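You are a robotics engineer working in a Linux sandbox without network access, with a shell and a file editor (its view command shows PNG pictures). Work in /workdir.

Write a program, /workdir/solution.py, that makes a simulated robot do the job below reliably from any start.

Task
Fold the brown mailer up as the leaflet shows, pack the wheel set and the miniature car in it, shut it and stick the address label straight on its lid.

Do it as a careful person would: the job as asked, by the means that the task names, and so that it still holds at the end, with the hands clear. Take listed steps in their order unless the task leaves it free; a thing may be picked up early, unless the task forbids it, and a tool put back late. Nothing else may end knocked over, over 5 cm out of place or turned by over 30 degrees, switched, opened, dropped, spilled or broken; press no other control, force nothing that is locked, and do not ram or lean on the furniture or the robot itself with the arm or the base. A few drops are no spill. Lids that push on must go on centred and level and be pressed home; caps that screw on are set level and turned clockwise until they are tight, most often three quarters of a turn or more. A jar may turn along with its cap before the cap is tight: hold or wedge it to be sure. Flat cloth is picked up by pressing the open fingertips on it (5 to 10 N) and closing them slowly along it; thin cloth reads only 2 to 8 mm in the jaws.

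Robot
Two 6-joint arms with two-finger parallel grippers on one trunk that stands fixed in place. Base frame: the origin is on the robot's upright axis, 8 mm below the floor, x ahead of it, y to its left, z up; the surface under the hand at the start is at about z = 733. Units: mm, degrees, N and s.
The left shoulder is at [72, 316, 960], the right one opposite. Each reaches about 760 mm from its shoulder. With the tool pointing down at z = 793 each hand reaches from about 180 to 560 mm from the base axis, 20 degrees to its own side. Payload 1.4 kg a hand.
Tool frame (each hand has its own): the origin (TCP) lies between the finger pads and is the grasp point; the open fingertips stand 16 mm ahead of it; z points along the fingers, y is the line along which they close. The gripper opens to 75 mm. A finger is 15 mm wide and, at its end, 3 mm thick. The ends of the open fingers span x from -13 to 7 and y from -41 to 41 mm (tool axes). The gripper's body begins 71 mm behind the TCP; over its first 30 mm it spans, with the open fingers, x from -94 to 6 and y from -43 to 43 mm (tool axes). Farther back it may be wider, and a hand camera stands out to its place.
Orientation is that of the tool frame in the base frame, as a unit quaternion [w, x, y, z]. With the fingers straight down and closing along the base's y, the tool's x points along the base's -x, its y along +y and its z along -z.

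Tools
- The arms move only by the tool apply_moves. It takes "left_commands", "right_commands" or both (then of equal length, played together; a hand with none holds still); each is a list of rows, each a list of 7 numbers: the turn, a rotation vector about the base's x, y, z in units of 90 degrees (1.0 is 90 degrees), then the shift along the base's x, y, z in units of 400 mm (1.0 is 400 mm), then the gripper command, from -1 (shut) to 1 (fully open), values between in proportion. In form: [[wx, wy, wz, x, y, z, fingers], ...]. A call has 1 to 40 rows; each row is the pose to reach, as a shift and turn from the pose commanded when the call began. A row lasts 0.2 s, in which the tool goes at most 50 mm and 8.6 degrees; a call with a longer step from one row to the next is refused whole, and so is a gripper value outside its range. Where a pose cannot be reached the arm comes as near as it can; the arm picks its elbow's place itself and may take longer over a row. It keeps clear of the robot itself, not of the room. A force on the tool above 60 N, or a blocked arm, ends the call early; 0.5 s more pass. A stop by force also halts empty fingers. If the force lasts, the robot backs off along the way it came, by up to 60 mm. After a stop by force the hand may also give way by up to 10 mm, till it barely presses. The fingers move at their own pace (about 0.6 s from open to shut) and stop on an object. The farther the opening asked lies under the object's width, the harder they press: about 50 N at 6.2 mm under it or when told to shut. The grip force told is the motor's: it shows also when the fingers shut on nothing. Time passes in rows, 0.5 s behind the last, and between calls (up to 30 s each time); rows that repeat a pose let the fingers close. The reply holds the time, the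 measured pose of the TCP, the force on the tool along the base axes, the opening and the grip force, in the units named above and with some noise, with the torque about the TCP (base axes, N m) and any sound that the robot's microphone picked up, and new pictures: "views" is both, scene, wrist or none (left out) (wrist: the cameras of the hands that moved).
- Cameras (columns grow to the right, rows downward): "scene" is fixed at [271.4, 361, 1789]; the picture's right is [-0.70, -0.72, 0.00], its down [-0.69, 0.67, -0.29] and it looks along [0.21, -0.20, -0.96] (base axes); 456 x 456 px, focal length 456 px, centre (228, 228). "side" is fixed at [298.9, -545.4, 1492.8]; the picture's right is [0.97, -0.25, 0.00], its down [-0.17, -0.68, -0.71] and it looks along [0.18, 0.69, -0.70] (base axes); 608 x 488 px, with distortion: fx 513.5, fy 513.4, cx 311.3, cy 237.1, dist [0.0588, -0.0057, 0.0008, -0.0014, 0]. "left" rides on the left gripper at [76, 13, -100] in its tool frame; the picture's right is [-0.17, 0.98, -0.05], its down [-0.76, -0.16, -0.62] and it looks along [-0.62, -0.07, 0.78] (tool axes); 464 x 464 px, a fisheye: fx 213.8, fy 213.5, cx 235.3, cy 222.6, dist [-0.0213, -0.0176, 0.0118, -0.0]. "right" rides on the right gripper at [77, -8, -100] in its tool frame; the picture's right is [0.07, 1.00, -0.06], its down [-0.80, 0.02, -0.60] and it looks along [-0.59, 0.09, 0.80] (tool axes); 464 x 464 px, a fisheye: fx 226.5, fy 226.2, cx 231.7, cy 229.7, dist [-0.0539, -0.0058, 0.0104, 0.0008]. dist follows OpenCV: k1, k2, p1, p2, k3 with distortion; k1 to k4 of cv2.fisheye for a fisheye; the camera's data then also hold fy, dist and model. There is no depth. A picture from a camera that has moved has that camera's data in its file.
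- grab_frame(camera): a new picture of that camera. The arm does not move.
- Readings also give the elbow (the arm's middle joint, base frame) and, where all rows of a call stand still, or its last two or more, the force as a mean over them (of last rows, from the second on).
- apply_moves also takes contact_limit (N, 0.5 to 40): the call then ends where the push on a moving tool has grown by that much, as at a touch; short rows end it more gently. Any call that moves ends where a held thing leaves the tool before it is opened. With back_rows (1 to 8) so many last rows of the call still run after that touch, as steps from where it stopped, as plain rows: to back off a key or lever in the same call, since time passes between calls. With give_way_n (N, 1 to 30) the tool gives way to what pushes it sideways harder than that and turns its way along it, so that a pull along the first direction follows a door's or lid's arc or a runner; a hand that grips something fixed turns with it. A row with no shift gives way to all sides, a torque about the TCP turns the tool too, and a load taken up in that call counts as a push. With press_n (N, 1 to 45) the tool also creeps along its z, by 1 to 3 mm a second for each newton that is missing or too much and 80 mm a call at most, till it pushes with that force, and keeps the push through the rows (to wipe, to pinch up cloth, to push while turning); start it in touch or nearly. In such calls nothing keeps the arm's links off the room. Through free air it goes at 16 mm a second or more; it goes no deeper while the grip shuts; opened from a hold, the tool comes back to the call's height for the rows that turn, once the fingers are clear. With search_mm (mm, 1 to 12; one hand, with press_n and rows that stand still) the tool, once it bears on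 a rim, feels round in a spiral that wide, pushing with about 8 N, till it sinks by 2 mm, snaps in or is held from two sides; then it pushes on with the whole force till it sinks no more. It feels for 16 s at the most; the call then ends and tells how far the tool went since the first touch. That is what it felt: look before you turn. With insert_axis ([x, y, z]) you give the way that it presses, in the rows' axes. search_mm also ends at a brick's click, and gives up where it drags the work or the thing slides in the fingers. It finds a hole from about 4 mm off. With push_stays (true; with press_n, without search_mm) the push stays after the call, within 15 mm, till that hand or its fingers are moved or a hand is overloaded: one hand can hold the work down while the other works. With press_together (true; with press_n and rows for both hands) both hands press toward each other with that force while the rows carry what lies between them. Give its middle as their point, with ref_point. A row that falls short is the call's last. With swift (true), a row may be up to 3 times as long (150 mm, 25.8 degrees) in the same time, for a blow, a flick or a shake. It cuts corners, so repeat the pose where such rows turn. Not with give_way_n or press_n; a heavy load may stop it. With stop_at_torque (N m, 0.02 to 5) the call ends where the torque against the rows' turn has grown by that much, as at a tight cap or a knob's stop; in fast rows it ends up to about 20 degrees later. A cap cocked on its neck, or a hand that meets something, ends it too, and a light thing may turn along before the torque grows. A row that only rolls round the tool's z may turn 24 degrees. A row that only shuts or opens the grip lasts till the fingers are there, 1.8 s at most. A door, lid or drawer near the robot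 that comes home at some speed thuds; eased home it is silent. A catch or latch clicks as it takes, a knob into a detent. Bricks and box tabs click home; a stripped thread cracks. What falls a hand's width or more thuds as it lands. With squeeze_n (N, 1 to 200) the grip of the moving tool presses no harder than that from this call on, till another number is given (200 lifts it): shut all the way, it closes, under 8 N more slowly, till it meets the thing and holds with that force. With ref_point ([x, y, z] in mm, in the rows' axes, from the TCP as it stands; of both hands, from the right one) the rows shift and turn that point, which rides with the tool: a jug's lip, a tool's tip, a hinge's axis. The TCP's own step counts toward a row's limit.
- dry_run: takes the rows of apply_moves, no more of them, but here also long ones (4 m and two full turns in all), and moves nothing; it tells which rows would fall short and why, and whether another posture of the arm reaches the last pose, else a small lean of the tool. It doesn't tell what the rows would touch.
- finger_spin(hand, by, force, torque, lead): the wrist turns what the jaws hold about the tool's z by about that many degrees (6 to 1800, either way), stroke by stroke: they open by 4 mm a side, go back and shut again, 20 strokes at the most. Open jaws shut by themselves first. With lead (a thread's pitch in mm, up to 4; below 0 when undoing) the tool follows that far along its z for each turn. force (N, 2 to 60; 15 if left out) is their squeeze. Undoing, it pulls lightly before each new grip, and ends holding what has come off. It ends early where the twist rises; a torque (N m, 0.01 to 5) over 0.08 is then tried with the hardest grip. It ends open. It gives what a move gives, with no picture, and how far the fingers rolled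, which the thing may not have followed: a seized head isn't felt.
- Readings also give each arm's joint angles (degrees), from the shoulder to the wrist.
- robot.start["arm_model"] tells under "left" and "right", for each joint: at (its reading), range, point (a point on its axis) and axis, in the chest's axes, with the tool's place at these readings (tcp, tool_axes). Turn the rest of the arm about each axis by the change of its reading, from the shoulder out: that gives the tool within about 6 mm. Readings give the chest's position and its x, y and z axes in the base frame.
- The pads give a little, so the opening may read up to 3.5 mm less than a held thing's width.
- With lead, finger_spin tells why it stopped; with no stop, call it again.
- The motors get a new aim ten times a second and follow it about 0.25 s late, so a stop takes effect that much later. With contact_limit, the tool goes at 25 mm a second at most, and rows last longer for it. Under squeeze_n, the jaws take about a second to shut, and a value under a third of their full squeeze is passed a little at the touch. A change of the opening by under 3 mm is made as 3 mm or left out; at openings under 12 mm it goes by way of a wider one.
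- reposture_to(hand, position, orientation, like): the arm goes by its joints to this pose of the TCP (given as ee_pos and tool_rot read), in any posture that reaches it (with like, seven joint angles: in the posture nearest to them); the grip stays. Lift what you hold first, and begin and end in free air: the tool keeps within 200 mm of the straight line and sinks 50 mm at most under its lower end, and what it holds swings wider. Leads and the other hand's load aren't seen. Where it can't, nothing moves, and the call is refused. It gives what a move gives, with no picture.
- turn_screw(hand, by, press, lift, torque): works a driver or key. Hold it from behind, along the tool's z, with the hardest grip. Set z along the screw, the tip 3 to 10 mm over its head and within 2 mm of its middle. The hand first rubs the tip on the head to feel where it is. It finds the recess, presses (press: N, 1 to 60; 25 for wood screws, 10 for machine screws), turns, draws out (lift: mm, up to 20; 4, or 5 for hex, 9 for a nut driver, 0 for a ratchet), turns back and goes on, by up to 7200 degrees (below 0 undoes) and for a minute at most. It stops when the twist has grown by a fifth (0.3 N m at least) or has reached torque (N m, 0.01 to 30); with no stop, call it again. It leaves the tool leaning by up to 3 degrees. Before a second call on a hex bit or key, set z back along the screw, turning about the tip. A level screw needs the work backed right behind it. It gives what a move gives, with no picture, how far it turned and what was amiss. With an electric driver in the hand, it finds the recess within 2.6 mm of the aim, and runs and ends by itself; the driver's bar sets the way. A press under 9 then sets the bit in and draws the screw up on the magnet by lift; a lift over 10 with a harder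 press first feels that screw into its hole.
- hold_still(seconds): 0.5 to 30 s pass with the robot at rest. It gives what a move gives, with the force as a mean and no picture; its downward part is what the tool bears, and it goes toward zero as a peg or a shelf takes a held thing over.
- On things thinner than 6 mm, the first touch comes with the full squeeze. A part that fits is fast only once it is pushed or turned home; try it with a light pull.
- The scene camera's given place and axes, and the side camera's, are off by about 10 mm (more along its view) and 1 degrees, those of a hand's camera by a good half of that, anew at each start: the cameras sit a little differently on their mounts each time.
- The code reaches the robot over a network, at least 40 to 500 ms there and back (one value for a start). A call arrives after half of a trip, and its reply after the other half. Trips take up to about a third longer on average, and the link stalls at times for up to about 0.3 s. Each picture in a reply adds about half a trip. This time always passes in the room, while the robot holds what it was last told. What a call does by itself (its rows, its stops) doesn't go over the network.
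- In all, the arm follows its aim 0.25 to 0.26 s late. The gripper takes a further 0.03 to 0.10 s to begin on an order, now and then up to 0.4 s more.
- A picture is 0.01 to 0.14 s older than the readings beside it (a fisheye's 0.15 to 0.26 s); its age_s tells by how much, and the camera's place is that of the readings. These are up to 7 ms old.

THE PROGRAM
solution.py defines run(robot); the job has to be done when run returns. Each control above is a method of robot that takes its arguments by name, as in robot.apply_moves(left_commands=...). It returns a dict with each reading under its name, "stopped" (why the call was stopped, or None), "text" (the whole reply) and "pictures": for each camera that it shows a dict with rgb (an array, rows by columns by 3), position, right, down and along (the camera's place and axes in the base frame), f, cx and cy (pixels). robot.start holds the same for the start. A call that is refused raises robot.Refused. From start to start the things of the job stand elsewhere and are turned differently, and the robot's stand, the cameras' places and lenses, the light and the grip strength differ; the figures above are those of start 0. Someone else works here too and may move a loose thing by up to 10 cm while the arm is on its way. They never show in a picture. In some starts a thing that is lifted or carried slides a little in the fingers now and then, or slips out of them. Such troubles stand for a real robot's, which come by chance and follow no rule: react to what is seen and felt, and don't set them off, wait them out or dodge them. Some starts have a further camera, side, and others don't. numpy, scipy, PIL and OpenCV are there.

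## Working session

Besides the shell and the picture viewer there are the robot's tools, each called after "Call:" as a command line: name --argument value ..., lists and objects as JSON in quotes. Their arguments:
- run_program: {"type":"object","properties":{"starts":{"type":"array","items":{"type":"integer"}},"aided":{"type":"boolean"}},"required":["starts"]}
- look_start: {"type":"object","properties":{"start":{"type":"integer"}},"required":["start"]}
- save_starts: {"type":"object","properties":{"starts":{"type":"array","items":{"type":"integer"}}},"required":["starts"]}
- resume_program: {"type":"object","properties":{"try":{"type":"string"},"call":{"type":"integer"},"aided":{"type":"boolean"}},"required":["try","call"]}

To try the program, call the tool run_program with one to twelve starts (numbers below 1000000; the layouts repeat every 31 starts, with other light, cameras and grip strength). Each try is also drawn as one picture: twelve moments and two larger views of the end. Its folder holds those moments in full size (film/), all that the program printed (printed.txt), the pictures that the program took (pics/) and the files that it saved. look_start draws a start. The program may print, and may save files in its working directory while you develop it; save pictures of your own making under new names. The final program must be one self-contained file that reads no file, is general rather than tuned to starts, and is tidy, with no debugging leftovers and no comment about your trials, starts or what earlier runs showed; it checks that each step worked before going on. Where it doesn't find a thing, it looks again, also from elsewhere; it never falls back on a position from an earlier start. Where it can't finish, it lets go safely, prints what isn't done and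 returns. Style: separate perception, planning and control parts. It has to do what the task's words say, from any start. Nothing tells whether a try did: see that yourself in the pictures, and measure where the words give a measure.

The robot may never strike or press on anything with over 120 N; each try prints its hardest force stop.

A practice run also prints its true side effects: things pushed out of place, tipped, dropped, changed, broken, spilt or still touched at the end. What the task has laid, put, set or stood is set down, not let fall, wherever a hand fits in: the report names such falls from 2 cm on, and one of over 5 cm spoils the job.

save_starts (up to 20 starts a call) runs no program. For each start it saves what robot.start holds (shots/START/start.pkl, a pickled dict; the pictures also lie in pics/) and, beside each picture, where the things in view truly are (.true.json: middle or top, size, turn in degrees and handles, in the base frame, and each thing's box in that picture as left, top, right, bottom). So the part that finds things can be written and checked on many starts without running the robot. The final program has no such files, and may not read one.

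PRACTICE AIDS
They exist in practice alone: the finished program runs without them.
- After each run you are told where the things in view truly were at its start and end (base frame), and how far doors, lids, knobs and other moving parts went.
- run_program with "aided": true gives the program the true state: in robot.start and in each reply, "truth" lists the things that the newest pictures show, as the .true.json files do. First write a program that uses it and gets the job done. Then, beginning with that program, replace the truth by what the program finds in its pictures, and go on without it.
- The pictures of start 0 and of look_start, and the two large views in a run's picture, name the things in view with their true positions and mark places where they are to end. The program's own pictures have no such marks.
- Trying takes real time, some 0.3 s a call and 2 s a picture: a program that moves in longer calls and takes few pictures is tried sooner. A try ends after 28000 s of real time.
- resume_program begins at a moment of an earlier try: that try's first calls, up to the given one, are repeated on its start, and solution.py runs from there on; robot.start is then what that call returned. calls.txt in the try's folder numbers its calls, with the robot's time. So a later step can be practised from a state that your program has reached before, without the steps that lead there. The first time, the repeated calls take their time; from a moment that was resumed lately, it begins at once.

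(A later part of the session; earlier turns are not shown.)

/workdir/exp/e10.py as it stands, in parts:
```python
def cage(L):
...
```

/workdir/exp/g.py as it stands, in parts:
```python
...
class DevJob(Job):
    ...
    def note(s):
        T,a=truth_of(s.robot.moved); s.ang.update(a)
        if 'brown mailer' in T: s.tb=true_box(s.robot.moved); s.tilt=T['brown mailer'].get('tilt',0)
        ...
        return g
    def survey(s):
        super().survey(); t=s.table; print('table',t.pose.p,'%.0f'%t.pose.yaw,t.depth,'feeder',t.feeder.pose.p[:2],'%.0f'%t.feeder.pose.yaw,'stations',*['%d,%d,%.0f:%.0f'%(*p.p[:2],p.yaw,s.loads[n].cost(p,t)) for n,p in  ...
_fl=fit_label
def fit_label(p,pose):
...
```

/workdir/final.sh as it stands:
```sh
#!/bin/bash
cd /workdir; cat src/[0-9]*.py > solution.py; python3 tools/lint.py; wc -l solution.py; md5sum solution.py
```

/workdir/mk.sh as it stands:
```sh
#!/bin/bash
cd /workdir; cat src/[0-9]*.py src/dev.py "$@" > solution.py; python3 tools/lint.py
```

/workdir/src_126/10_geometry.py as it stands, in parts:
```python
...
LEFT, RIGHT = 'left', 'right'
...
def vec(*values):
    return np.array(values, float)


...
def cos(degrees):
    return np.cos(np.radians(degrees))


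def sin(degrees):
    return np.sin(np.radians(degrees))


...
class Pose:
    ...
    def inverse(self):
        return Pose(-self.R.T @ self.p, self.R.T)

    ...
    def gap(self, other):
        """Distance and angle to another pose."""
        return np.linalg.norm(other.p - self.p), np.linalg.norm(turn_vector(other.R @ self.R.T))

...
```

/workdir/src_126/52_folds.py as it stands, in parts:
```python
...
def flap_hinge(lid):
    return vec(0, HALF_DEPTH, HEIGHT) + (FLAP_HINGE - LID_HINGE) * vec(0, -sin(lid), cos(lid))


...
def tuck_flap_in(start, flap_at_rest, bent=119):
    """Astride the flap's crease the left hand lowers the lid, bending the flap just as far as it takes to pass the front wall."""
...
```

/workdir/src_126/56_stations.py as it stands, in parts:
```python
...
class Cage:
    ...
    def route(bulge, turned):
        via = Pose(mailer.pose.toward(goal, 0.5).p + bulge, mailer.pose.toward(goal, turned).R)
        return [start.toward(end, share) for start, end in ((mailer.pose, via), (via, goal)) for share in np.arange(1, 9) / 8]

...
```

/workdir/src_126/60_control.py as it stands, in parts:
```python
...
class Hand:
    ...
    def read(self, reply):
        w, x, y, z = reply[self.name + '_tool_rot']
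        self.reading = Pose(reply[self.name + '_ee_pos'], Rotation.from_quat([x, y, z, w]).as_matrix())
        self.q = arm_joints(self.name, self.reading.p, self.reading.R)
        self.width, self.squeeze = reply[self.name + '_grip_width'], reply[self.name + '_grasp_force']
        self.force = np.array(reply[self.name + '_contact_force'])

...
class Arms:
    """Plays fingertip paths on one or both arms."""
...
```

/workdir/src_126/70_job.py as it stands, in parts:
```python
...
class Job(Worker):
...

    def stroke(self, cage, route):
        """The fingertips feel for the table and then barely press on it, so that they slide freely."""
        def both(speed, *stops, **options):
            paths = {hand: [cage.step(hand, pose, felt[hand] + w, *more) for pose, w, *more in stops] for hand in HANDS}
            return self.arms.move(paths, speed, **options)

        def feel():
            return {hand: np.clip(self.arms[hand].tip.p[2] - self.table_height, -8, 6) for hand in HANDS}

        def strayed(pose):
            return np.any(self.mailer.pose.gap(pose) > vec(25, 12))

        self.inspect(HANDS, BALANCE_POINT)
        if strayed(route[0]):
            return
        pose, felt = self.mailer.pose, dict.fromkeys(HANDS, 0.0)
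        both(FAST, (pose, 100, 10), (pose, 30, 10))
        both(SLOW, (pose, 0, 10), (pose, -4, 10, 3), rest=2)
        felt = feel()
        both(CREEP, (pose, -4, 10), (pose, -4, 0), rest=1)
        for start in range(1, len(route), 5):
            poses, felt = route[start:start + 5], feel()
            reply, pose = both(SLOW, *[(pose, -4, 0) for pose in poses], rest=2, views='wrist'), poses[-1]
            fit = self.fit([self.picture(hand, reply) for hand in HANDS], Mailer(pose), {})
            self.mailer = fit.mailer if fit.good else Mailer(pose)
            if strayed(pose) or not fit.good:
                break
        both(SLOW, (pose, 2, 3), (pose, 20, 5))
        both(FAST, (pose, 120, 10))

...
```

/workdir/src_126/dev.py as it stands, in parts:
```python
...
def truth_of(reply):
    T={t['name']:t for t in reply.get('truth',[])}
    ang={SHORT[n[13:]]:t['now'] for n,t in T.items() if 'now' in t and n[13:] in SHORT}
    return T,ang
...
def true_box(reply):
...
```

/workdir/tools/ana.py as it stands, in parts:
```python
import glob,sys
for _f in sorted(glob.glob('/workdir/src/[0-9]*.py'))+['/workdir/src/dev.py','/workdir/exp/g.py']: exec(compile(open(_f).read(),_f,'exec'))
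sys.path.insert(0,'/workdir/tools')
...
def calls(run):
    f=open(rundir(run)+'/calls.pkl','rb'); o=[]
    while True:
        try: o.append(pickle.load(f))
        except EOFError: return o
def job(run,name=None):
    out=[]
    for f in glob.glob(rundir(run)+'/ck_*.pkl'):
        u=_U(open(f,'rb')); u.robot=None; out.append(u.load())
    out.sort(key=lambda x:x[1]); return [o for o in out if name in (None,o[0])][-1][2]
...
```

View /workdir/v/a.png

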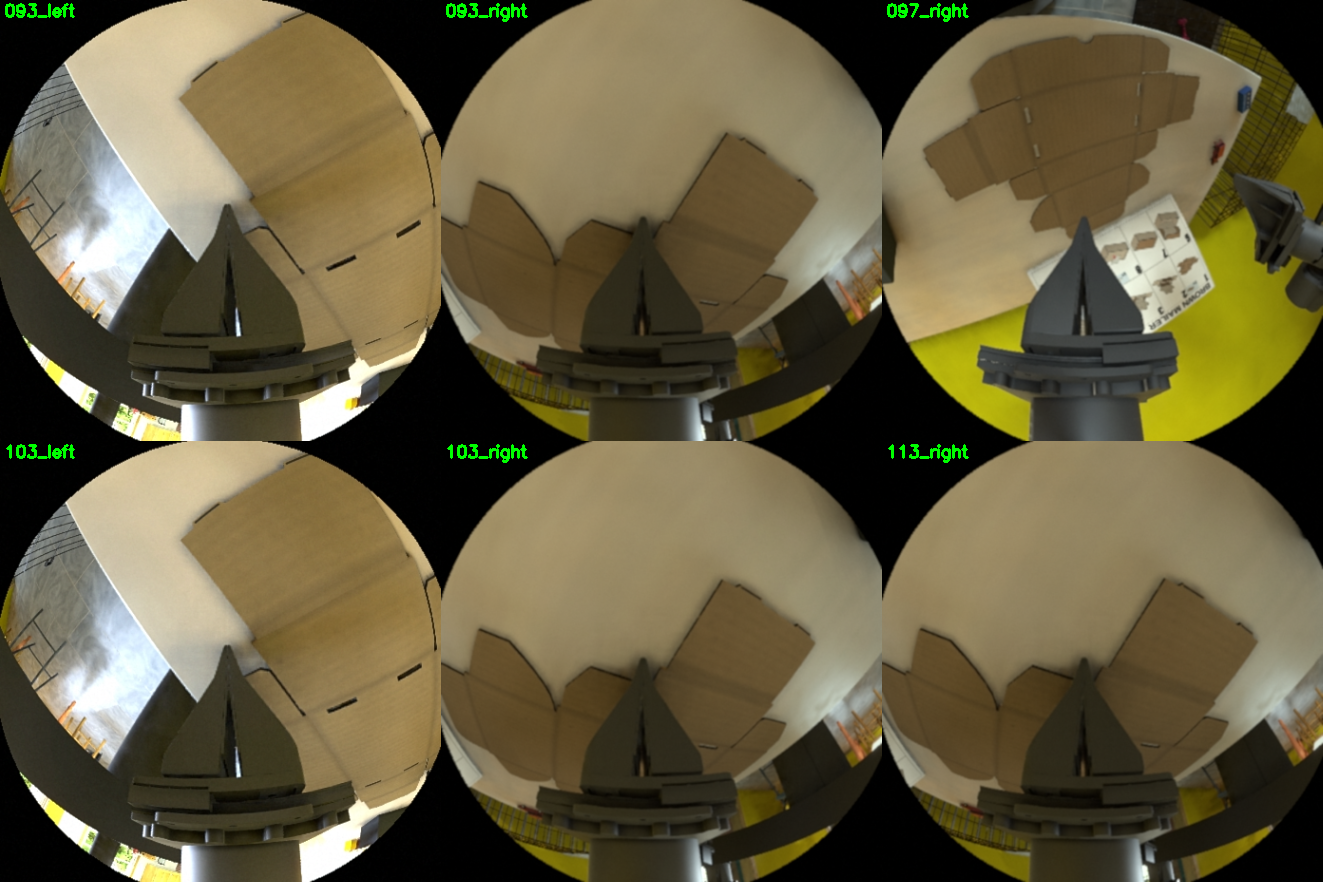

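View /workdir/v/b.png

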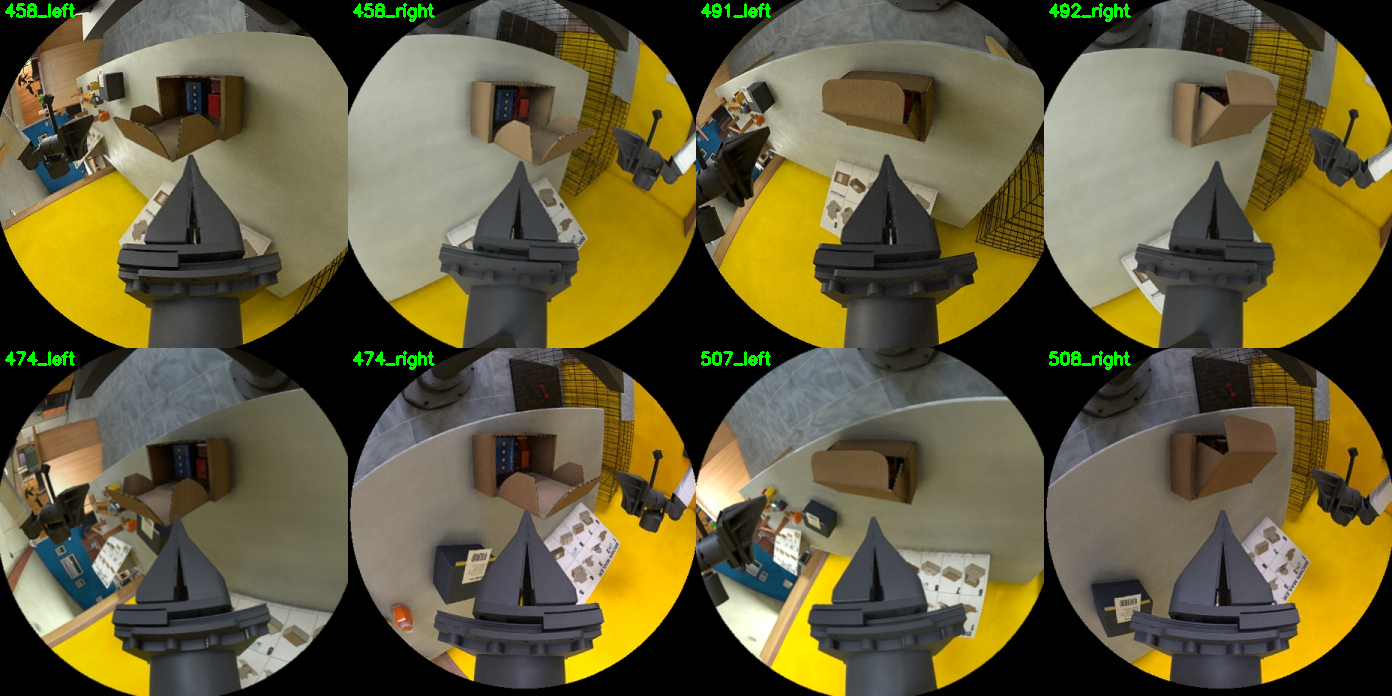

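```bash
cd /workdir && sed -i "s/^VERBOSE=.*/VERBOSE='shut'.split()/" exp/g.py && python3 - <<'E'
p='/workdir/exp/g.py'
s=open(p).read()
if 'def stroke' not in s:
    s=s.replace("    def survey(s):","""    def stroke(s,cage,route):
        s.note(); b=s.tb; super().stroke(cage,route); s.note()
        print(' #%d stroke'%s.robot.n,cage.nooks[LEFT][:2],len(route),route[-1].p[:2].round(),'%.0f'%route[-1].yaw,'->',s.mailer.pose.p[:2].round(),'%.0f'%s.mailer.pose.yaw) if s.mailer.pose.gap(route[-1])[1]>8 else None
    def survey(s):""")
    s=s.replace("_fl=fit_label","""_st=Arms.steer_through
def _steer(self,name,steps,checked):
    mv=self.move; log=[]
    def move(*a,**k):
        r=mv(*a,**k); ang=truth_of(r)[1]; m=truth_of(r)[0].get('brown mailer',{}); log.append('B%.0f l%.0f f%.0f W%.0f,%.0f F%.0f w%.0f t%d|'%(*[ang.get(k,0) for k in ('B','lid','flap','lW','rW','F')],self[name].width,m.get('tilt',0))); return r
    self.move=move
    try: _st(self,name,steps,checked)
    finally: del self.move; print('   #%d tuck'%self.robot.n,*log)
Arms.steer_through=_steer
_fl=fit_label""")
open(p,'w').write(s)
E
./mk.sh exp/g.py; cat tools/tc.py | head -40; df -h /workdir | tail -1; du -sh runs
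```

```text
exec(open('/workdir/tools/ana.py').read())
C=calls(sys.argv[1]); a,b=map(int,sys.argv[2:4]); J=job(os.environ.get("JOB",sys.argv[1])); off=int(os.environ.get('OFF',0)); last=''
for n in range(a,b+1):
    name,kw,r=C[n-off]
    if 'left_ee_pos' not in r: continue
    T,ang=truth_of(r); box=J.W@true_box(r) if 'brown mailer' in T else box; s=''
    for h in HANDS:
        H=J.arms[h]; H.read(r); H.torque*=0
        if h+'_commands' in kw or os.environ.get('BOTH'): s+=' %s%s F%s w%.0f'%(h[0].upper() if h+'_commands' in kw else h[0],(box.inverse()@H.tip.p).round().astype(int),(-box.R.T@H.force).round().astype(int),H.width)
    t=truth_line(r).split(); print(n,s,*[x for x in t if x not in last]); last=t
/dev/vda        252G   11G   71G  13% /
8.9G	runs
```

Call:
run_program --starts '[301,304,305,220]' --aided true

```text
start 301: the program ran to its end; ended at 448 s after 153 calls; force stops 0; side effects: none; picture: runs/128_start301/film.png
truly, at the start (base frame, mm): brown mailer middle [398.0, 82.0, 733.0], turned -118.0 degrees; wheel set middle [363.0, 303.0, 741.0], turned 92.0 degrees; brown mailer inside top [402.0, 80.0, 735.0], turned -118.0 degrees; miniature car middle [436.0, 453.0, 742.0], turned 50.0 degrees; address label middle [415.0, -287.0, 807.0], turned -106.0 degrees; brown mailer right front ear middle [273.0, 26.0, 733.0], turned to -0.0 degrees (shut 90.0, open 0.0); brown mailer right wall top middle [325.0, -54.0, 733.0], turned to 0.0 degrees (shut 90.0, open 0.0); brown mailer right outer wall middle [342.0, -24.0, 733.0], turned to -0.0 degrees (shut 90.0, open 0.0); brown mailer right inner wall middle [309.0, -85.0, 733.0], turned to 0.0 degrees (shut 90.0, open 0.0); brown mailer right back ear middle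 [421.0, -53.0, 733.0], turned to 0.0 degrees (shut 90.0, open 0.0); brown mailer front wall middle [324.0, 122.0, 733.0], turned to 0.0 degrees (shut 90.0, open 0.0); brown mailer left front ear middle [376.0, 217.0, 733.0], turned to -0.0 degrees (shut 90.0, open 0.0); brown mailer back wall middle [473.0, 42.0, 733.0], turned to -0.0 degrees (shut 90.0, open 0.0); brown mailer left outer wall middle [455.0, 188.0, 733.0], turned to -0.0 degrees (shut 90.0, open 0.0); brown mailer left wall top middle [472.0, 218.0, 733.0], turned to 0.0 degrees (shut 90.0, open 0.0); brown mailer right lid wing middle [499.0, -86.0, 733.0], turned to 0.0 degrees (shut 90.0, open 0.0)
truly, at the end (base frame, mm): brown mailer middle [420.0, 65.0, 734.0], turned -77.0 degrees; wheel set middle [320.0, 499.0, 741.0], turned -142.0 degrees; brown mailer inside top [424.0, 66.0, 735.0], turned -77.0 degrees; miniature car middle [467.0, 514.0, 742.0], turned 28.0 degrees; address label middle [415.0, -287.0, 807.0], turned -106.0 degrees; brown mailer right outer wall middle [446.0, -52.0, 734.0], turned to -0.0 degrees (shut 90.0, open 0.0); brown mailer left outer wall middle [394.0, 183.0, 734.0], turned to 0.0 degrees (shut 90.0, open 0.0); brown mailer left wall top middle [386.0, 217.0, 734.0], turned to 0.0 degrees (shut 90.0, open 0.0); brown mailer right front ear middle [362.0, -59.0, 734.0], turned to 0.0 degrees (shut 90.0, open 0.0); brown mailer right wall top middle [453.0, -86.0, 734.0], turned to 0.0 degrees (shut 90.0, open 0.0); brown mailer left back ear middle [478.0, 190.0, 734.0], turned to 0.0 degrees (shut 90.0, open 0.0); brown mailer left inner wall middle [379.0, 250.0, 734.0], turned to 0.0 degrees (shut 90.0, open 0.0); brown mailer right inner wall middle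 [461.0, -119.0, 734.0], turned to 0.0 degrees (shut 90.0, open 0.0); brown mailer left front ear middle [314.0, 153.0, 734.0], turned to 0.0 degrees (shut 90.0, open 0.0); brown mailer front wall middle [337.0, 47.0, 734.0], turned to 0.0 degrees (shut 90.0, open 0.0); brown mailer right back ear middle [525.0, -22.0, 734.0], turned to 0.9 degrees (shut 90.0, open 0.0)
truly, parts that move: brown mailer right front ear turns from 90 (shut) to 0 (open) degrees: -0 at the start, -0 to -0 on the way, 0 at the end; brown mailer right wall top turns from 90 (shut) to 0 (open) degrees: 0 at the start, 0 to 0 on the way, 0 at the end; brown mailer right outer wall turns from 90 (shut) to 0 (open) degrees: -0 at the start, -0 to -0 on the way, -0 at the end; brown mailer right inner wall turns from 90 (shut) to 0 (open) degrees: 0 at the start, 0 to 0 on the way, 0 at the end; brown mailer right back ear turns from 90 (shut) to 0 (open) degrees: 0 at the start, 0 to 0.9 on the way, 0.9 at the end; brown mailer front wall turns from 90 (shut) to 0 (open) degrees: 0 at the start, 0 to 0 on the way, 0 at the end; brown mailer left front ear turns from 90 (shut) to 0 (open) degrees: -0 at the start, -0 to -0 on the way, 0 at the end; brown mailer back wall turns from 90 (shut) to 0 (open) degrees: -0 at the start, -0 to -0 on the way, -0 at the end

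start 304: the program ran to its end; ended at 1620 s after 606 calls; force stops 0; side effects: none; picture: runs/128_start304/film.png
truly, at the start (base frame, mm): brown mailer middle [425.0, -39.0, 719.0], turned -116.0 degrees; wheel set middle [595.0, 215.0, 727.0], turned -139.0 degrees; brown mailer inside top [428.0, -41.0, 721.0], turned -116.0 degrees; miniature car middle [470.0, 261.0, 728.0], turned -164.0 degrees; address label middle [330.0, -469.0, 793.0], turned -96.0 degrees; brown mailer left front ear middle [397.0, 95.0, 719.0], turned to -0.0 degrees (shut 90.0, open 0.0); brown mailer front wall middle [349.0, -2.0, 719.0], turned to 0.0 degrees (shut 90.0, open 0.0); brown mailer right front ear middle [302.0, -100.0, 719.0], turned to -0.0 degrees (shut 90.0, open 0.0); brown mailer right wall top middle [356.0, -178.0, 719.0], turned to 0.0 degrees (shut 90.0, open 0.0); brown mailer right outer wall middle [372.0, -147.0, 719.0], turned to -0.0 degrees (shut 90.0, open 0.0); brown mailer right inner wall middle [341.0, -209.0, 719.0], turned to 0.0 degrees (shut 90.0, open 0.0); brown mailer left outer wall middle [477.0, 68.0, 719.0], turned to -0.0 degrees (shut 90.0, open 0.0); brown mailer left wall top middle [493.0, 99.0, 719.0], turned to 0.0 degrees (shut 90.0, open 0.0); brown mailer left inner wall middle [508.0, 130.0, 719.0], turned to 0.0 degrees (shut 90.0, open 0.0); brown mailer right back ear middle [452.0, -174.0, 719.0], turned to 0.0 degrees (shut 90.0, open 0.0); brown mailer left back ear middle [547.0, 21.0, 719.0], turned to 0.0 degrees (shut 90.0, open 0.0)
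truly, at the end (base frame, mm): brown mailer middle [411.0, 84.0, 719.0], turned -92.0 degrees; wheel set middle [409.0, 63.0, 730.0], turned 177.0 degrees; brown mailer inside top [415.0, 84.0, 721.0], turned -92.0 degrees; miniature car middle [405.0, 121.0, 731.0], turned 177.0 degrees; address label middle [330.0, -469.0, 793.0], turned -96.0 degrees; brown mailer left lid wing middle [410.0, 160.0, 792.0], turned to 93.1 degrees (shut 90.0, open 0.0); brown mailer right lid wing middle [404.0, 9.0, 792.0], turned to 94.5 degrees (shut 90.0, open 0.0); brown mailer left wall top middle [415.0, 169.0, 782.0], turned to 89.8 degrees (shut 90.0, open 0.0); brown mailer right wall top middle [408.0, -1.0, 782.0], turned to 89.9 degrees (shut 90.0, open 0.0); brown mailer left outer wall middle [415.0, 172.0, 751.0], turned to 89.6 degrees (shut 90.0, open 0.0); brown mailer right outer wall middle [408.0, -5.0, 751.0], turned to 89.6 degrees (shut 90.0, open 0.0); brown mailer left inner wall middle [414.0, 165.0, 751.0], turned to 89.5 degrees (shut 90.0, open 0.0); brown mailer right inner wall middle [408.0, 3.0, 751.0], turned to 89.4 degrees (shut 90.0, open 0.0); brown mailer right back ear middle [437.0, -2.0, 749.0], turned to 89.5 degrees (shut 90.0, open 0.0); brown mailer left back ear middle [444.0, 168.0, 749.0], turned to 89.5 degrees (shut 90.0, open 0.0); brown mailer left front ear middle [385.0, 170.0, 749.0], turned to 89.5 degrees (shut 90.0, open 0.0)
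truly, parts that move: brown mailer left front ear turns from 90 (shut) to 0 (open) degrees: -0 at the start, -74.4 to 172 on the way, 89.5 at the end; brown mailer front wall turns from 90 (shut) to 0 (open) degrees: 0 at the start, 0 to 159.9 on the way, 91 at the end; brown mailer right front ear turns from 90 (shut) to 0 (open) degrees: -0 at the start, -74.4 to 172 on the way, 90 at the end; brown mailer right wall top turns from 90 (shut) to 0 (open) degrees: 0 at the start, 0 to 91.2 on the way, 89.9 at the end; brown mailer right outer wall turns from 90 (shut) to 0 (open) degrees: -0 at the start, -0.1 to 90.6 on the way, 89.6 at the end; brown mailer right inner wall turns from 90 (shut) to 0 (open) degrees: 0 at the start, -0.5 to 135.8 on the way, 89.4 at the end; brown mailer left outer wall turns from 90 (shut) to 0 (open) degrees: -0 at the start, -0.1 to 90.6 on the way, 89.6 at the end; brown mailer left wall top turns from 90 (shut) to 0 (open) degrees: 0 at the start, 0 to 98.1 on the way, 89.8 at the end

start 305: the program ran to its end; ended at 1389 s after 539 calls; force stops 0; side effects: none; picture: runs/128_start305/film.png
truly, at the start (base frame, mm): brown mailer middle [497.0, 304.0, 719.0], turned 127.0 degrees; wheel set middle [420.0, 551.0, 726.0], turned 60.0 degrees; brown mailer inside top [493.0, 301.0, 720.0], turned 127.0 degrees; miniature car middle [322.0, 513.0, 727.0], turned -117.0 degrees; address label middle [648.0, -175.0, 793.0], turned -115.0 degrees; brown mailer right inner wall middle [383.0, 455.0, 719.0], turned to 0.0 degrees (shut 90.0, open 0.0); brown mailer right wall top middle [403.0, 427.0, 719.0], turned to 0.0 degrees (shut 90.0, open 0.0); brown mailer right outer wall middle [424.0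, 400.0, 719.0], turned to -0.0 degrees (shut 90.0, open 0.0); brown mailer right back ear middle [365.0, 340.0, 719.0], turned to 0.0 degrees (shut 90.0, open 0.0); brown mailer tuck flap middle [298.0, 155.0, 719.0], turned to -0.0 degrees (shut 90.0, open 0.0); brown mailer left lid wing middle [422.0, 122.0, 719.0], turned to 0.0 degrees (shut 90.0, open 0.0); brown mailer right lid wing middle [302.0, 282.0, 719.0], turned to 0.0 degrees (shut 90.0, open 0.0); brown mailer right front ear middle [498.0, 441.0, 719.0], turned to -0.0 degrees (shut 90.0, open 0.0); brown mailer lid middle [362.0, 202.0, 719.0], turned to -0.0 degrees (shut 90.0, open 0.0); brown mailer back wall middle [428.0, 252.0, 719.0], turned to -0.0 degrees (shut 90.0, open 0.0); brown mailer left back ear middle [495.0, 167.0, 719.0], turned to 0.0 degrees (shut 90.0, open 0.0)
truly, at the end (base frame, mm): brown mailer middle [431.0, 90.0, 719.0], turned -88.0 degrees; wheel set middle [427.0, 67.0, 729.0], turned 2.0 degrees; brown mailer inside top [435.0, 91.0, 720.0], turned -88.0 degrees; miniature car middle [425.0, 125.0, 730.0], turned -180.0 degrees; address label middle [430.0, 89.0, 781.0], turned -88.0 degrees; lemon jelly jar middle [591.0, -501.0, 749.0], turned -46.0 degrees; brown mailer left wall top middle [428.0, 176.0, 782.0], turned to 88.8 degrees (shut 90.0, open 0.0); brown mailer left front ear middle [398.0, 175.0, 749.0], turned to 89.5 degrees (shut 90.0, open 0.0); brown mailer left outer wall middle [428.0, 179.0, 751.0], turned to 89.6 degrees (shut 90.0, open 0.0); brown mailer left inner wall middle [428.0, 172.0, 751.0], turned to 90.6 degrees (shut 90.0, open 0.0); cherry jelly jar middle [610.0, -584.0, 749.0], turned -80.0 degrees; brown mailer left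 lid wing middle [430.0, 167.0, 756.0], turned to 90.2 degrees (shut 90.0, open 0.0)
truly, parts that move: brown mailer right inner wall turns from 90 (shut) to 0 (open) degrees: 0 at the start, -0.4 to 107.1 on the way, 88.4 at the end; brown mailer right wall top turns from 90 (shut) to 0 (open) degrees: 0 at the start, 0 to 98.1 on the way, 91 at the end; brown mailer right outer wall turns from 90 (shut) to 0 (open) degrees: -0 at the start, -0.1 to 90.6 on the way, 89.6 at the end; brown mailer right back ear turns from 90 (shut) to 0 (open) degrees: 0 at the start, -52.4 to 168.1 on the way, 89.5 at the end; brown mailer tuck flap turns from 90 (shut) to 0 (open) degrees: -0 at the start, -58.2 to 116.5 on the way, 88.1 at the end; brown mailer left lid wing turns from 90 (shut) to 0 (open) degrees: 0 at the start, -5.6 to 155.5 on the way, 90.2 at the end; brown mailer right lid wing turns from 90 (shut) to 0 (open) degrees: 0 at the start, 0 to 157 on the way, 91.2 at the end; brown mailer right front ear turns from 90 (shut) to 0 (open) degrees: -0 at the start, -58.1 to 172 on the way, 89.5 at the end

start 220: the program ran to its end; ended at 1159 s after 468 calls; force stops 0; side effects: none; picture: runs/128_start220/film.png
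truly, at the start (base frame, mm): brown mailer middle [505.0, -25.0, 730.0], turned 13.0 degrees; wheel set middle [537.0, 382.0, 737.0], turned -73.0 degrees; brown mailer inside top [504.0, -21.0, 732.0], turned 13.0 degrees; miniature car middle [674.0, 226.0, 738.0], turned -24.0 degrees; address label middle [567.0, -339.0, 804.0], turned -70.0 degrees; brown mailer left front ear middle [418.0, -132.0, 730.0], turned to -0.0 degrees (shut 90.0, open 0.0); brown mailer left lid wing middle [368.0, 116.0, 730.0], turned to 0.0 degrees (shut 90.0, open 0.0); brown mailer left wall top middle [354.0, -61.0, 730.0], turned to -0.0 degrees (shut 90.0, open 0.0); brown mailer left inner wall middle [321.0, -69.0, 730.0], turned to -0.0 degrees (shut 90.0, open 0.0); brown mailer left outer wall middle [388.0, -53.0, 730.0], turned to -0.0 degrees (shut 90.0, open 0.0); brown mailer tuck flap middle [448.0, 216.0, 730.0], turned to -0.0 degrees (shut 90.0, open 0.0); brown mailer lid middle [466.0, 139.0, 730.0], turned to -0.0 degrees (shut 90.0, open 0.0); brown mailer left back ear middle [380.0, 31.0, 730.0], turned to 0.0 degrees (shut 90.0, open 0.0); brown mailer front wall middle [524.0, -108.0, 730.0], turned to 0.0 degrees (shut 90.0, open 0.0); brown mailer back wall middle [485.0, 58.0, 730.0], turned to -0.0 degrees (shut 90.0, open 0.0); brown mailer right lid wing middle [563.0, 162.0, 730.0], turned to 0.0 degrees (shut 90.0, open 0.0)
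truly, at the end (base frame, mm): brown mailer middle [412.0, 89.0, 730.0], turned -89.0 degrees; wheel set middle [404.0, 69.0, 740.0], turned -180.0 degrees; brown mailer inside top [416.0, 90.0, 732.0], turned -89.0 degrees; miniature car middle [420.0, 127.0, 741.0], turned 0.0 degrees; address label middle [413.0, 90.0, 793.0], turned -90.0 degrees; crate cover middle [63.0, 792.0, 807.0], its own corners [[-166.0, 468.0, 809.0], [331.0, 516.0, 808.0], [292.0, 1114.0, 808.0], [-206.0, 1066.0, 808.0]], 100% lying open; lemon jelly jar middle [486.0, -707.0, 761.0], turned -54.0 degrees; brown mailer left wall top middle [411.0, 175.0, 793.0], turned to 90.0 degrees (shut 90.0, open 0.0); brown mailer left front ear middle [381.0, 174.0, 761.0], turned to 89.5 degrees (shut 90.0, open 0.0); brown mailer left outer wall middle [411.0, 178.0, 762.0], turned to 89.6 degrees (shut 90.0, open 0.0); brown mailer left inner wall middle [411.0, 171.0, 762.0], turned to 89.4 degrees (shut 90.0, open 0.0); brown mailer left lid wing middle [413.0, 165.0, 768.0], turned to 93.0 degrees (shut 90.0, open 0.0)
truly, parts that move: brown mailer left front ear turns from 90 (shut) to 0 (open) degrees: -0 at the start, -70.1 to 172 on the way, 89.5 at the end; brown mailer left lid wing turns from 90 (shut) to 0 (open) degrees: 0 at the start, -3.7 to 160.1 on the way, 93 at the end; brown mailer left wall top turns from 90 (shut) to 0 (open) degrees: -0 at the start, -0 to 92.2 on the way, 90 at the end; brown mailer left inner wall turns from 90 (shut) to 0 (open) degrees: -0 at the start, -0.3 to 110.6 on the way, 89.4 at the end; brown mailer left outer wall turns from 90 (shut) to 0 (open) degrees: -0 at the start, -0.1 to 90.7 on the way, 89.6 at the end; brown mailer tuck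 flap turns from 90 (shut) to 0 (open) degrees: -0 at the start, -54.6 to 115.9 on the way, 88.1 at the end; brown mailer lid turns from 90 (shut) to 0 (open) degrees: -0 at the start, -16.7 to 91.5 on the way, 91.5 at the end; brown mailer left back ear turns from 90 (shut) to 0 (open) degrees: 0 at the start, -57 to 167.5 on the way, 89.5 at the end
```

```bash
cd /workdir; for s in 301 304 305 220; do echo "=== $s"; if [ $s = 301 ]; then cat runs/128_start$s/out.txt | cut -c1-220; else sed -n '/checkpoint pack/,/checkpoint shut/p' runs/128_start$s/out.txt | sed 's/  */ /g' | cut -c1-260 | head -70; fi; done
```

```text
=== 301
blank [391.3  78.7 734.6] -119 off [-7.1 -3.3  1.3] -0.6
table [182.2 528.1 734.6] 18 356.0 feeder [ 443.3 -307.3] -108 stations 430,60,10:3 450,60,-90:0 450,20,-80:4 440,120,-90:2 440,0,-90:3 410,120,-90:4
== checkpoint survey call 20 t=63
 #38 wheel [309. 502.] 37 [75. 67.] err [-8.6  5.9] -1
File "solution.py", line 2508, in do | File "solution.py", line 2206, in slide_blank | File "solution.py", line 1931, in tries | <run_path>.Failure: the flat mailer could not be slid into place
=== 304
== checkpoint pack call 373 t=993
== checkpoint crease_lid call 426 t=1148
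 #435 l[ -90 -100 102] e[ 2 -1 -2] F[ 0 -2 -1] w40 moved[-90 -27 0] t0
 #443 l[-15 26 150] e[ 0 -1 -3] F[-1 -2 -2] w55 lid=8 flap=103
 #448 tuck B0 l14 f105 W93,95 F90 w51 t0| B0 l19 f109 W93,95 F90 w49 t0| B0 l53 f92 W93,95 F90 w48 t0| B0 l69 f81 W93,95 F90 w48 t0| B0 l77 f80 W93,95 F91 w50 t0|
 #448 l[-15 -23 77] e[ -4 -23 -12] F[ 1 4 -3] w50 lid=77 flap=80
 #449 l[-15 -42 72] e[-1 -3 -4] F[ 0 0 -5] w75 lid=85 flap=60
 #450 l[-15 -42 60] e[-1 -1 4] F[ 2 2 -11] w75 flap=53
 #451 l[-15 -42 60] e[-3 -4 -1] F[ 1 4 -21] w75 flap=40
 #452 r[118 -25 100] e[-1 -1 -2] F[ 2 -3 2] w0 flap=38
 #455 l[-15 -41 70] e[-1 -2 -2] F[ 1 2 -1] w75 lid=81 flap=55
 #456 l[-15 -41 150] e[-1 0 -3] F[-1 1 1] w75 lid=54 flap=58
 #467 l[-15 84 180] e[ 1 -3 1] F[0 2 1] w0 lid=-30 flap=60
 #468 l[-15 -31 221] e[-1 0 -2] F[0 1 1] w0 lid=-5 flap=66
 #480 l[-15 26 150] e[-1 -5 -5] F[ 0 -3 -1] w56 lid=13 flap=99
 #485 tuck B0 l23 f101 W93,94 F91 w50 t0| B0 l35 f98 W93,94 F91 w48 t0| B0 l52 f94 W93,94 F91 w45 t0| B0 l64 f90 W93,94 F91 w45 t0| B0 l80 f75 W93,94 F91 w50 t0|
 #485 l[-15 -23 77] e[ -8 -24 -15] F[ 0 4 -3] w50 lid=80 flap=75
 #486 l[-15 -42 72] e[-1 -4 -4] F[ 0 1 -7] w75 lid=85 flap=58
 #487 l[-15 -42 60] e[-2 -2 4] F[ 1 4 -14] w75 flap=50
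 #488 l[-15 -42 60] e[-4 -4 0] F[ 2 4 -22] w75 flap=38
 #492 l[-15 -41 70] e[ 0 -3 -1] F[ 0 0 -1] w75 lid=81 flap=54
 #493 l[-15 -41 150] e[-2 -2 -1] F[ 0 -1 1] w75 lid=54 flap=58
 #504 l[-15 84 181] e[ 1 -2 -1] F[0 3 0] w0 lid=-30 flap=60
 #505 l[-15 -31 221] e[-2 0 -2] F[0 2 2] w0 lid=-5 flap=66
 #517 l[-15 26 150] e[-2 -4 -5] F[ 0 -2 -2] w57 lid=12 flap=100
 #522 tuck B0 l21 f98 W93,94 F91 w51 t0| B0 l44 f92 W93,94 F91 w46 t0| B0 l57 f87 W93,94 F91 w45 t0| B0 l67 f85 W93,94 F91 w45 t0| B0 l78 f76 W93,94 F91 w50 t0|
 #522 l[-15 -23 77] e[-11 -24 -18] F[ 2 5 -2] w50 lid=78 flap=76
 #523 l[-15 -42 72] e[-2 -4 -3] F[ 0 -1 -6] w75 lid=85 flap=59
 #524 l[-15 -42 60] e[-2 -2 3] F[ 1 2 -13] w75 flap=50
 #525 l[-15 -42 60] e[-4 -5 -1] F[ 1 5 -24] w75 flap=38
 #529 l[-15 -41 70] e[-1 -2 -1] F[0 1 0] w75 lid=81 flap=54
 #530 l[-15 -41 150] e[ 0 0 -1] F[ 0 -1 1] w75 lid=54 flap=57
 #541 l[-15 85 181] e[ 1 -3 0] F[0 2 0] w0 lid=-31 flap=61
 #542 l[-15 -31 222] e[ 0 0 -2] F[1 0 1] w0 lid=-5
 #554 l[-15 26 150] e[ 0 -5 -4] F[-1 -2 -2] w57 lid=13 flap=97
 #559 tuck B0 l23 f100 W93,94 F91 w51 t0| B0 l36 f101 W93,94 F91 w43 t0| B0 l58 f90 W93,94 F91 w43 t0| B0 l68 f88 W93,94 F91 w43 t0| B0 l77 f76 W93,94 F91 w50 t0|
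 #559 l[-15 -23 77] e[ -5 -24 -16] F[ 0 3 -2] w50 lid=77 flap=76
 #560 l[-15 -42 72] e[-2 -5 -4] F[ 0 -1 -5] w75 lid=85 flap=59
 #561 l[-15 -42 60] e[-2 -3 3] F[ 3 2 -12] w74 flap=50
 #562 l[-15 -42 60] e[-3 -4 0] F[ 3 6 -24] w74 flap=37
 #566 l[-15 -41 70] e[ 0 -3 -1] F[ 0 0 -1] w74 lid=82 flap=53
 #567 l[-15 -41 150] e[ 1 -1 -2] F[0 0 1] w75 lid=55 flap=56
 #578 l[-15 86 181] e[ 0 -3 0] F[0 1 0] w0 lid=-32 flap=60
 #579 l[-15 -30 223] e[ 1 -1 -2] F[-2 -2 0] w0 lid=-5
 #591 l[-15 26 150] e[-1 -5 -4] F[-1 -2 -3] w55 lid=12 flap=99
 #596 tuck B0 l21 f98 W93,94 F91 w51 t0| B0 l46 f90 W93,94 F91 w44 t0| B0 l60 f90 W93,94 F91 w41 t0| B0 l69 f89 W93,94 F91 w41 t0| B0 l79 f74 W93,94 F91 w50 t0|
 #596 l[-15 -23 77] e[-11 -24 -19] F[ 1 5 -3] w50 lid=79 flap=74
 #597 l[-15 -42 72] e[-2 -3 -4] F[-1 -1 -5] w75 lid=85 flap=59
 #598 l[-15 -42 60] e[-1 -2 4] F[ 2 2 -12] w75 flap=51
 #599 l[-15 -42 60] e[-4 -5 0] F[ 0 3 -22] w75 flap=38
 #600 r[118 -25 100] e[-1 -2 -1] F[ 0 -1 1] w0 flap=36
 #603 l[-15 -41 70] e[ 0 -3 -2] F[0 0 0] w75 lid=82 flap=53
 #604 l[-15 -41 150] e[ 0 0 -3] F[0 0 1] w75 lid=55 flap=56
File "solution.py", line 2508, in do | File "solution.py", line 2426, in shut | File "solution.py", line 1931, in tries | <run_path>.Failure: the lid does not stay shut
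=== 305
== checkpoint pack call 370 t=996
 #383 l[-35 85 149] e[ 4 -4 12] F[ 1 4 -2] w2 flap=109 lW=-6 lid=-16 B=85 moved[ 4 10 -2] t0
 #391 fit 0.77 [1 1 0] flap=68(63)
 #401 l[-38 48 123] e[-8 3 1] F[ 3 2 -2] w17 lW=156 moved[ 7 4 -2] t0
 #415 r[114 109 123] e[15 3 -2] F[-4 -3 0] w75 moved[-5 3 2] t0
 #416 r[ 81 44 123] e[-11 -5 3] F[ 0 -6 2] w62 
== checkpoint crease_lid call 439 t=1192
 #448 l[ -90 -100 102] e[ 0 -2 -2] F[-2 -1 2] w40 moved[-127 -51 -2] t0
 #456 l[-15 26 150] e[ 0 -1 -2] F[ 0 -4 -2] w56 flap=102 lid=8
 #461 tuck B0 l20 f106 W90,91 F91 w50 t0| B0 l25 f110 W90,91 F91 w49 t0| B0 l36 f116 W90,91 F91 w47 t0| B0 l46 f115 W90,91 F91 w47 t0| B0 l74 f106 W90,91 F91 w48 t0|
 #461 l[-15 -23 77] e[ 0 -4 1] F[ 0 3 -6] w48 flap=106 lid=74
 #462 l[-15 -42 72] e[-1 0 -7] F[-1 -2 -2] w75 flap=90 lid=89
 #463 l[-15 -42 60] e[-1 2 -2] F[ 0 0 -7] w75 flap=88 lid=92
== checkpoint shut call 471 t=1270
=== 220
== checkpoint pack call 310 t=809
 #323 l[-35 85 149] e[ 4 -6 12] F[ 2 4 -3] w2 lW=-4 flap=110 lid=-17 B=85 moved[ 2 12 -2] t0
== checkpoint crease_lid call 363 t=957
 #380 l[-15 26 150] e[-1 -3 -2] F[ 0 -1 -3] w55 flap=102 lid=7
#383 stopped in row 2 (left hand): the held thing left the tool
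#386 stopped in row 3 (left hand): the held thing left the tool
 #387 tuck B0 l15 f104 W93,94 F91 w51 t0| B0 l21 f109 W93,94 F91 w48 t0| B0 l40 f116 W93,93 F91 w46 t0| B0 l56 f112 W93,93 F91 w46 t0| B0 l75 f101 W93,99 F90 w50 t0|
 #387 l[-15 -23 77] e[ 2 -5 -3] F[-2 2 -2] w50 lid=75 rW=99 rI=86 moved[ 4 8 -1] t0
 #388 l[-15 -42 72] e[ 0 6 -2] F[-2 -2 -5] w75 flap=96 lid=82 rW=111
 #389 l[-15 -42 60] e[0 7 4] F[ 0 0 -9] w75 rW=116
 #390 l[-15 -42 60] e[-2 7 1] F[ 0 2 -22] w75 rW=127
 #391 r[118 -25 100] e[ 2 -1 -11] F[1 0 1] w0 flap=88 lid=92
 #396 l[-15 -41 150] e[-3 -2 -3] F[0 2 1] w75 rW=93
== checkpoint shut call 400 t=1040
```

```bash
cd /workdir && ./final.sh; cat tools/ana.py; cat > tools/tk.py <<'E'
exec(open('/workdir/tools/ana.py').read())
run=sys.argv[1]; C=calls(run); J=job(os.environ.get('JOB',run)); off=int(os.environ.get('OFF',0))
for a,b in zip(*[iter(map(int,sys.argv[2:]))]*2):
  for n in range(a,b+1):
    name,kw,r=C[n-off]
    if 'left_ee_pos' not in r: continue
    T,ang=truth_of(r); box=J.W@true_box(r); H=J.arms[LEFT]; H.read(r); H.torque*=0; H.heading*=0
    t=box.inverse()@H.tip; lid=ang['B']+ang['lid']-90 if 'B' in ang else ang['lid']+1; fl=ang['flap']
    f=[t@(0,s*H.width/2,0) for s in (-1,1)]; f.sort(key=lambda p:p[1]); h=flap_hinge(lid)
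    al=vec(0,-sin(lid+fl),cos(lid+fl)); nf=-np.cross(X,al); nl=vec(0,cos(lid),sin(lid)); dl=vec(0,sin(lid),-cos(lid))
    print(n,'t%.1f'%r['t'],'tip',t.p.round().astype(int),'w%.0f'%H.width,'lid %.0f flap %.0f'%(lid,fl),'front r%.0f d%.1f'%((f[0]-h)@al,(f[0]-h)@nf),'back r%.0f d%.1f'%((f[1]-h)@dl,(f[1]-h)@nl),'F',(-box.R.T@H.force).round(1),'sq%.0f'%H.squeeze,'W',ang.get('lW'),ang.get('rW'))
  print()
E
python3 tools/tk.py 128_start304 442 449 479 486 516 522; python3 tools/tk.py 128_start305 455 462;  python3 tools/tk.py 128_start220 379 388; python3 - <<'E'
exec(open('/workdir/tools/ana.py').read())
for m in tuck_flap_in(0,65)[1:]:
    for s in m.steps: print(s.pose.p.round(), round(s.grip), s.push.round(1), s.pose.R[:,2].round(2).tolist())
E
```

```text
2520 solution.py
a80b9eb44841433b21465dbd064641e1  solution.py
import glob,sys
for _f in sorted(glob.glob('/workdir/src/[0-9]*.py'))+['/workdir/src/dev.py','/workdir/exp/g.py']: exec(compile(open(_f).read(),_f,'exec'))
sys.path.insert(0,'/workdir/tools')
from mont import mont
def rundir(run): return f'/workdir/runs/{run}' if os.path.isdir(f'/workdir/runs/{run}') else sorted(glob.glob(f'/workdir/runs/{run}*'))[-1]
def calls(run):
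    f=open(rundir(run)+'/calls.pkl','rb'); o=[]
    while True:
        try: o.append(pickle.load(f))
        except EOFError: return o
def job(run,name=None):
    out=[]
    for f in glob.glob(rundir(run)+'/ck_*.pkl'):
        u=_U(open(f,'rb')); u.robot=None; out.append(u.load())
    out.sort(key=lambda x:x[1]); return [o for o in out if name in (None,o[0])][-1][2]
def revive(p):
    p.rgb=p.rgb.astype(np.float32); logs=np.log(cv2.GaussianBlur(p.rgb,(0,0),0.9)+4); p.tint,p.light=logs[...,:2]-logs[...,1:],logs.mean(axis=2)
    p.clear=p.field_of_view(getattr(p,'opening',0)); return p
def pic(J,reply,hand):
    H=J.arms[hand]; H.read(reply); H.torque=np.zeros(6); return Picture(reply['pictures'][hand],H)
442 t1190.3 tip [-15  42 208] w61 lid -0 flap 68 front r55 d24.4 back r-36 d18.4 F [0.3 3.7 1. ] sq0 W 93.2 94.6
443 t1193.4 tip [-14  23 146] w55 lid 8 flap 103 front r44 d1.4 back r29 d8.0 F [-0.6 -1.5 -2.5] sq1 W 93.2 94.6
444 t1195.1 tip [-14  10 137] w51 lid 15 flap 105 front r48 d1.8 back r34 d-1.0 F [-0.8 -1.8 -4.3] sq1 W 93.2 94.6
445 t1196.0 tip [-15   5 132] w49 lid 20 flap 109 front r46 d1.9 back r35 d-0.7 F [ 0.7 -3.7 -7.9] sq2 W 93.2 94.6
446 t1197.6 tip [-15 -23 103] w48 lid 54 flap 92 front r28 d1.9 back r38 d-0.1 F [ 0.9  1.5 -5.3] sq1 W 93.2 94.6
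447 t1198.8 tip [-15 -31  86] w48 lid 70 flap 81 front r20 d1.4 back r39 d0.9 F [ 0.4  3.3 -4.1] sq0 W 93.2 94.6
448 t1200.8 tip [-17 -32  73] w50 lid 78 flap 80 front r20 d1.1 back r41 d1.5 F [ 1.3  3.5 -2.7] sq1 W 93.2 94.6
449 t1203.2 tip [-16 -47  67] w75 lid 86 flap 60 front r25 d25.2 back r40 d-0.2 F [-0.5 -0.2 -5.4] sq0 W 93.2 94.6

479 t1288.8 tip [-13  58 214] w60 lid -5 flap 66 front r55 d25.8 back r-45 d19.8 F [0.3 3.8 0.4] sq0 W 93.1 94.5
480 t1291.7 tip [-14  19 145] w56 lid 14 flap 99 front r39 d1.4 back r31 d10.7 F [-0.3 -3.2 -1.4] sq1 W 93.1 94.5
481 t1293.3 tip [-15   4 132] w50 lid 24 flap 101 front r38 d1.2 back r37 d2.5 F [-0.5 -0.6 -3. ] sq1 W 93.1 94.5
482 t1294.3 tip [-15  -7 124] w48 lid 36 flap 98 front r30 d1.0 back r37 d2.8 F [-0.5 -1.  -4.4] sq0 W 93.1 94.5
483 t1295.9 tip [-16 -20 107] w45 lid 53 flap 94 front r23 d0.4 back r38 d2.4 F [-0.4  2.  -7.5] sq1 W 93.1 94.5
484 t1297.1 tip [-17 -27  92] w45 lid 65 flap 90 front r20 d0.4 back r38 d2.8 F [ 0.3  1.3 -4.5] sq1 W 93.1 94.5
485 t1298.8 tip [-17 -33  71] w50 lid 80 flap 75 front r18 d1.1 back r40 d1.7 F [ 0.4  4.  -2.8] sq0 W 93.1 94.5
486 t1301.1 tip [-16 -48  67] w75 lid 86 flap 58 front r25 d25.9 back r39 d-0.1 F [ 0.3  0.5 -7. ] sq0 W 93.1 94.5

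516 t1386.9 tip [-16  56 215] w60 lid -6 flap 66 front r58 d24.4 back r-46 d17.5 F [0.5 4.  2.4] sq0 W 93.1 94.5
517 t1389.7 tip [-16  20 144] w57 lid 13 flap 100 front r41 d1.4 back r31 d10.9 F [-0.3 -2.  -1.5] sq0 W 93.1 94.5
518 t1390.8 tip [-16   5 137] w51 lid 22 flap 98 front r38 d1.5 back r33 d3.8 F [-0.9 -2.1 -4. ] sq1 W 93.1 94.5
519 t1392.2 tip [-16 -13 117] w46 lid 45 flap 92 front r23 d0.4 back r38 d2.7 F [-0.3 -1.  -4.7] sq1 W 93.1 94.5
520 t1393.5 tip [-18 -22 103] w45 lid 58 flap 87 front r19 d-0.0 back r39 d3.4 F [-0.5  0.3 -6.2] sq1 W 93.1 94.5
521 t1394.6 tip [-17 -29  90] w45 lid 68 flap 85 front r18 d1.0 back r38 d3.2 F [ 0.5  0.9 -4.9] sq0 W 93.1 94.5
522 t1396.4 tip [-17 -33  73] w50 lid 80 flap 76 front r18 d1.2 back r40 d2.2 F [ 1.8  4.8 -2.4] sq0 W 93.1 94.5

455 t1233.1 tip [-13  46 212] w60 lid 0 flap 62 front r55 d25.9 back r-40 d23.1 F [-0.6  0.9  0.8] sq0 W 90.2 91.3
456 t1235.8 tip [-14  25 148] w56 lid 9 flap 102 front r41 d2.6 back r27 d11.3 F [ 0.4 -3.8 -2.3] sq1 W 90.2 91.3
457 t1237.3 tip [-14   5 132] w50 lid 21 flap 106 front r42 d2.6 back r38 d-0.3 F [-0.3 -2.5 -2.8] sq1 W 90.2 91.3
458 t1238.7 tip [-14   2 127] w49 lid 26 flap 110 front r41 d2.5 back r39 d-0.1 F [-0.5 -1.5 -5.6] sq1 W 90.2 91.3
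459 t1240.3 tip [-14  -6 112] w47 lid 37 flap 116 front r41 d2.8 back r43 d-0.1 F [ 0.   1.1 -4.1] sq0 W 90.2 91.3
460 t1241.4 tip [-14 -13 102] w47 lid 47 flap 115 front r40 d2.6 back r43 d0.3 F [ 0.9  0.5 -8.4] sq2 W 90.2 91.3
461 t1243.3 tip [-16 -24  74] w48 lid 75 flap 106 front r25 d1.0 back r47 d2.0 F [ 0.2  3.3 -6. ] sq3 W 90.2 91.3
462 t1245.5 tip [-16 -43  64] w75 lid 90 flap 90 front r2 d30.6 back r44 d1.2 F [-0.5 -1.6 -2.3] sq0 W 90.2 91.3

379 t997.4 tip [-14  49 215] w59 lid -1 flap 63 front r55 d27.7 back r-44 d21.7 F [1.2 4.4 1.6] sq0 W 93.0 93.5
380 t1000.5 tip [-14  23 148] w55 lid 8 flap 102 front r45 d1.9 back r27 d7.0 F [-0.5 -1.4 -3. ] sq0 W 93.0 93.5
381 t1002.1 tip [-15   8 137] w51 lid 16 flap 104 front r47 d2.1 back r33 d-1.0 F [-0.1 -1.5 -2.9] sq1 W 93.0 93.5
382 t1003.4 tip [-14   4 129] w48 lid 22 flap 109 front r44 d1.5 back r37 d-0.6 F [ 0.8 -1.6 -5.6] sq1 W 93.0 93.5
383 t1005.3 tip [-13  -9 111] w48 lid 40 flap 113 front r40 d3.1 back r43 d0.5 F [ 0.9  0.8 -2.4] sq2 W 93.0 93.4
384 t1006.5 tip [-16  -9 109] w46 lid 40 flap 116 front r39 d2.1 back r44 d-0.4 F [ 0.1  1.6 -8.4] sq3 W 93.0 93.4
385 t1007.5 tip [-16 -18  94] w46 lid 57 flap 112 front r31 d1.2 back r45 d1.1 F [-0.1  0.6 -6.3] sq2 W 93.0 93.4
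386 t1009.4 tip [-15 -25  81] w46 lid 69 flap 110 front r30 d2.5 back r41 d1.7 F [-0.1  1.5 -0.2] sq2 W 93.0 99.3
387 t1011.3 tip [-18 -28  73] w50 lid 76 flap 101 front r24 d3.3 back r45 d1.5 F [-2.   1.5 -2.1] sq0 W 93.0 98.8
388 t1013.3 tip [-17 -44  69] w75 lid 83 flap 96 front r11 d32.1 back r43 d-0.4 F [-1.7 -1.6 -4.7] sq0 W 93.0 110.6

[-15.  45. 181.] 60 [ 0.  0. -0.] [0.17, -0.2, -0.96]
[-15.  37. 165.] 63 [ 0.   0.1 -1.5] [0.17, -0.2, -0.96]
[-15.  26. 150.] 56 [ 0.   0.3 -2.3] [0.17, -0.2, -0.96]
[-15.  10. 137.] 51 [ 0.  -0.5 -3.1] [0.17, -0.2, -0.96]
[-15.   4. 121.] 49 [ 0.  -1.  -3.7] [0.17, -0.14, -0.98]
[-15.  -3. 112.] 47 [ 0.  -0.7 -4. ] [0.17, 0.04, -0.98]
[-15. -10. 103.] 47 [ 0.  -0.3 -4.3] [0.17, 0.19, -0.97]
[-15. -14.  91.] 44 [ 0.   0.2 -4.6] [0.17, 0.36, -0.92]
[-15. -19.  82.] 44 [ 0.   0.8 -4.8] [0.17, 0.42, -0.89]
[-15. -23.  77.] 50 [ 0.   0.7 -4.4] [0.17, 0.3, -0.94]
```

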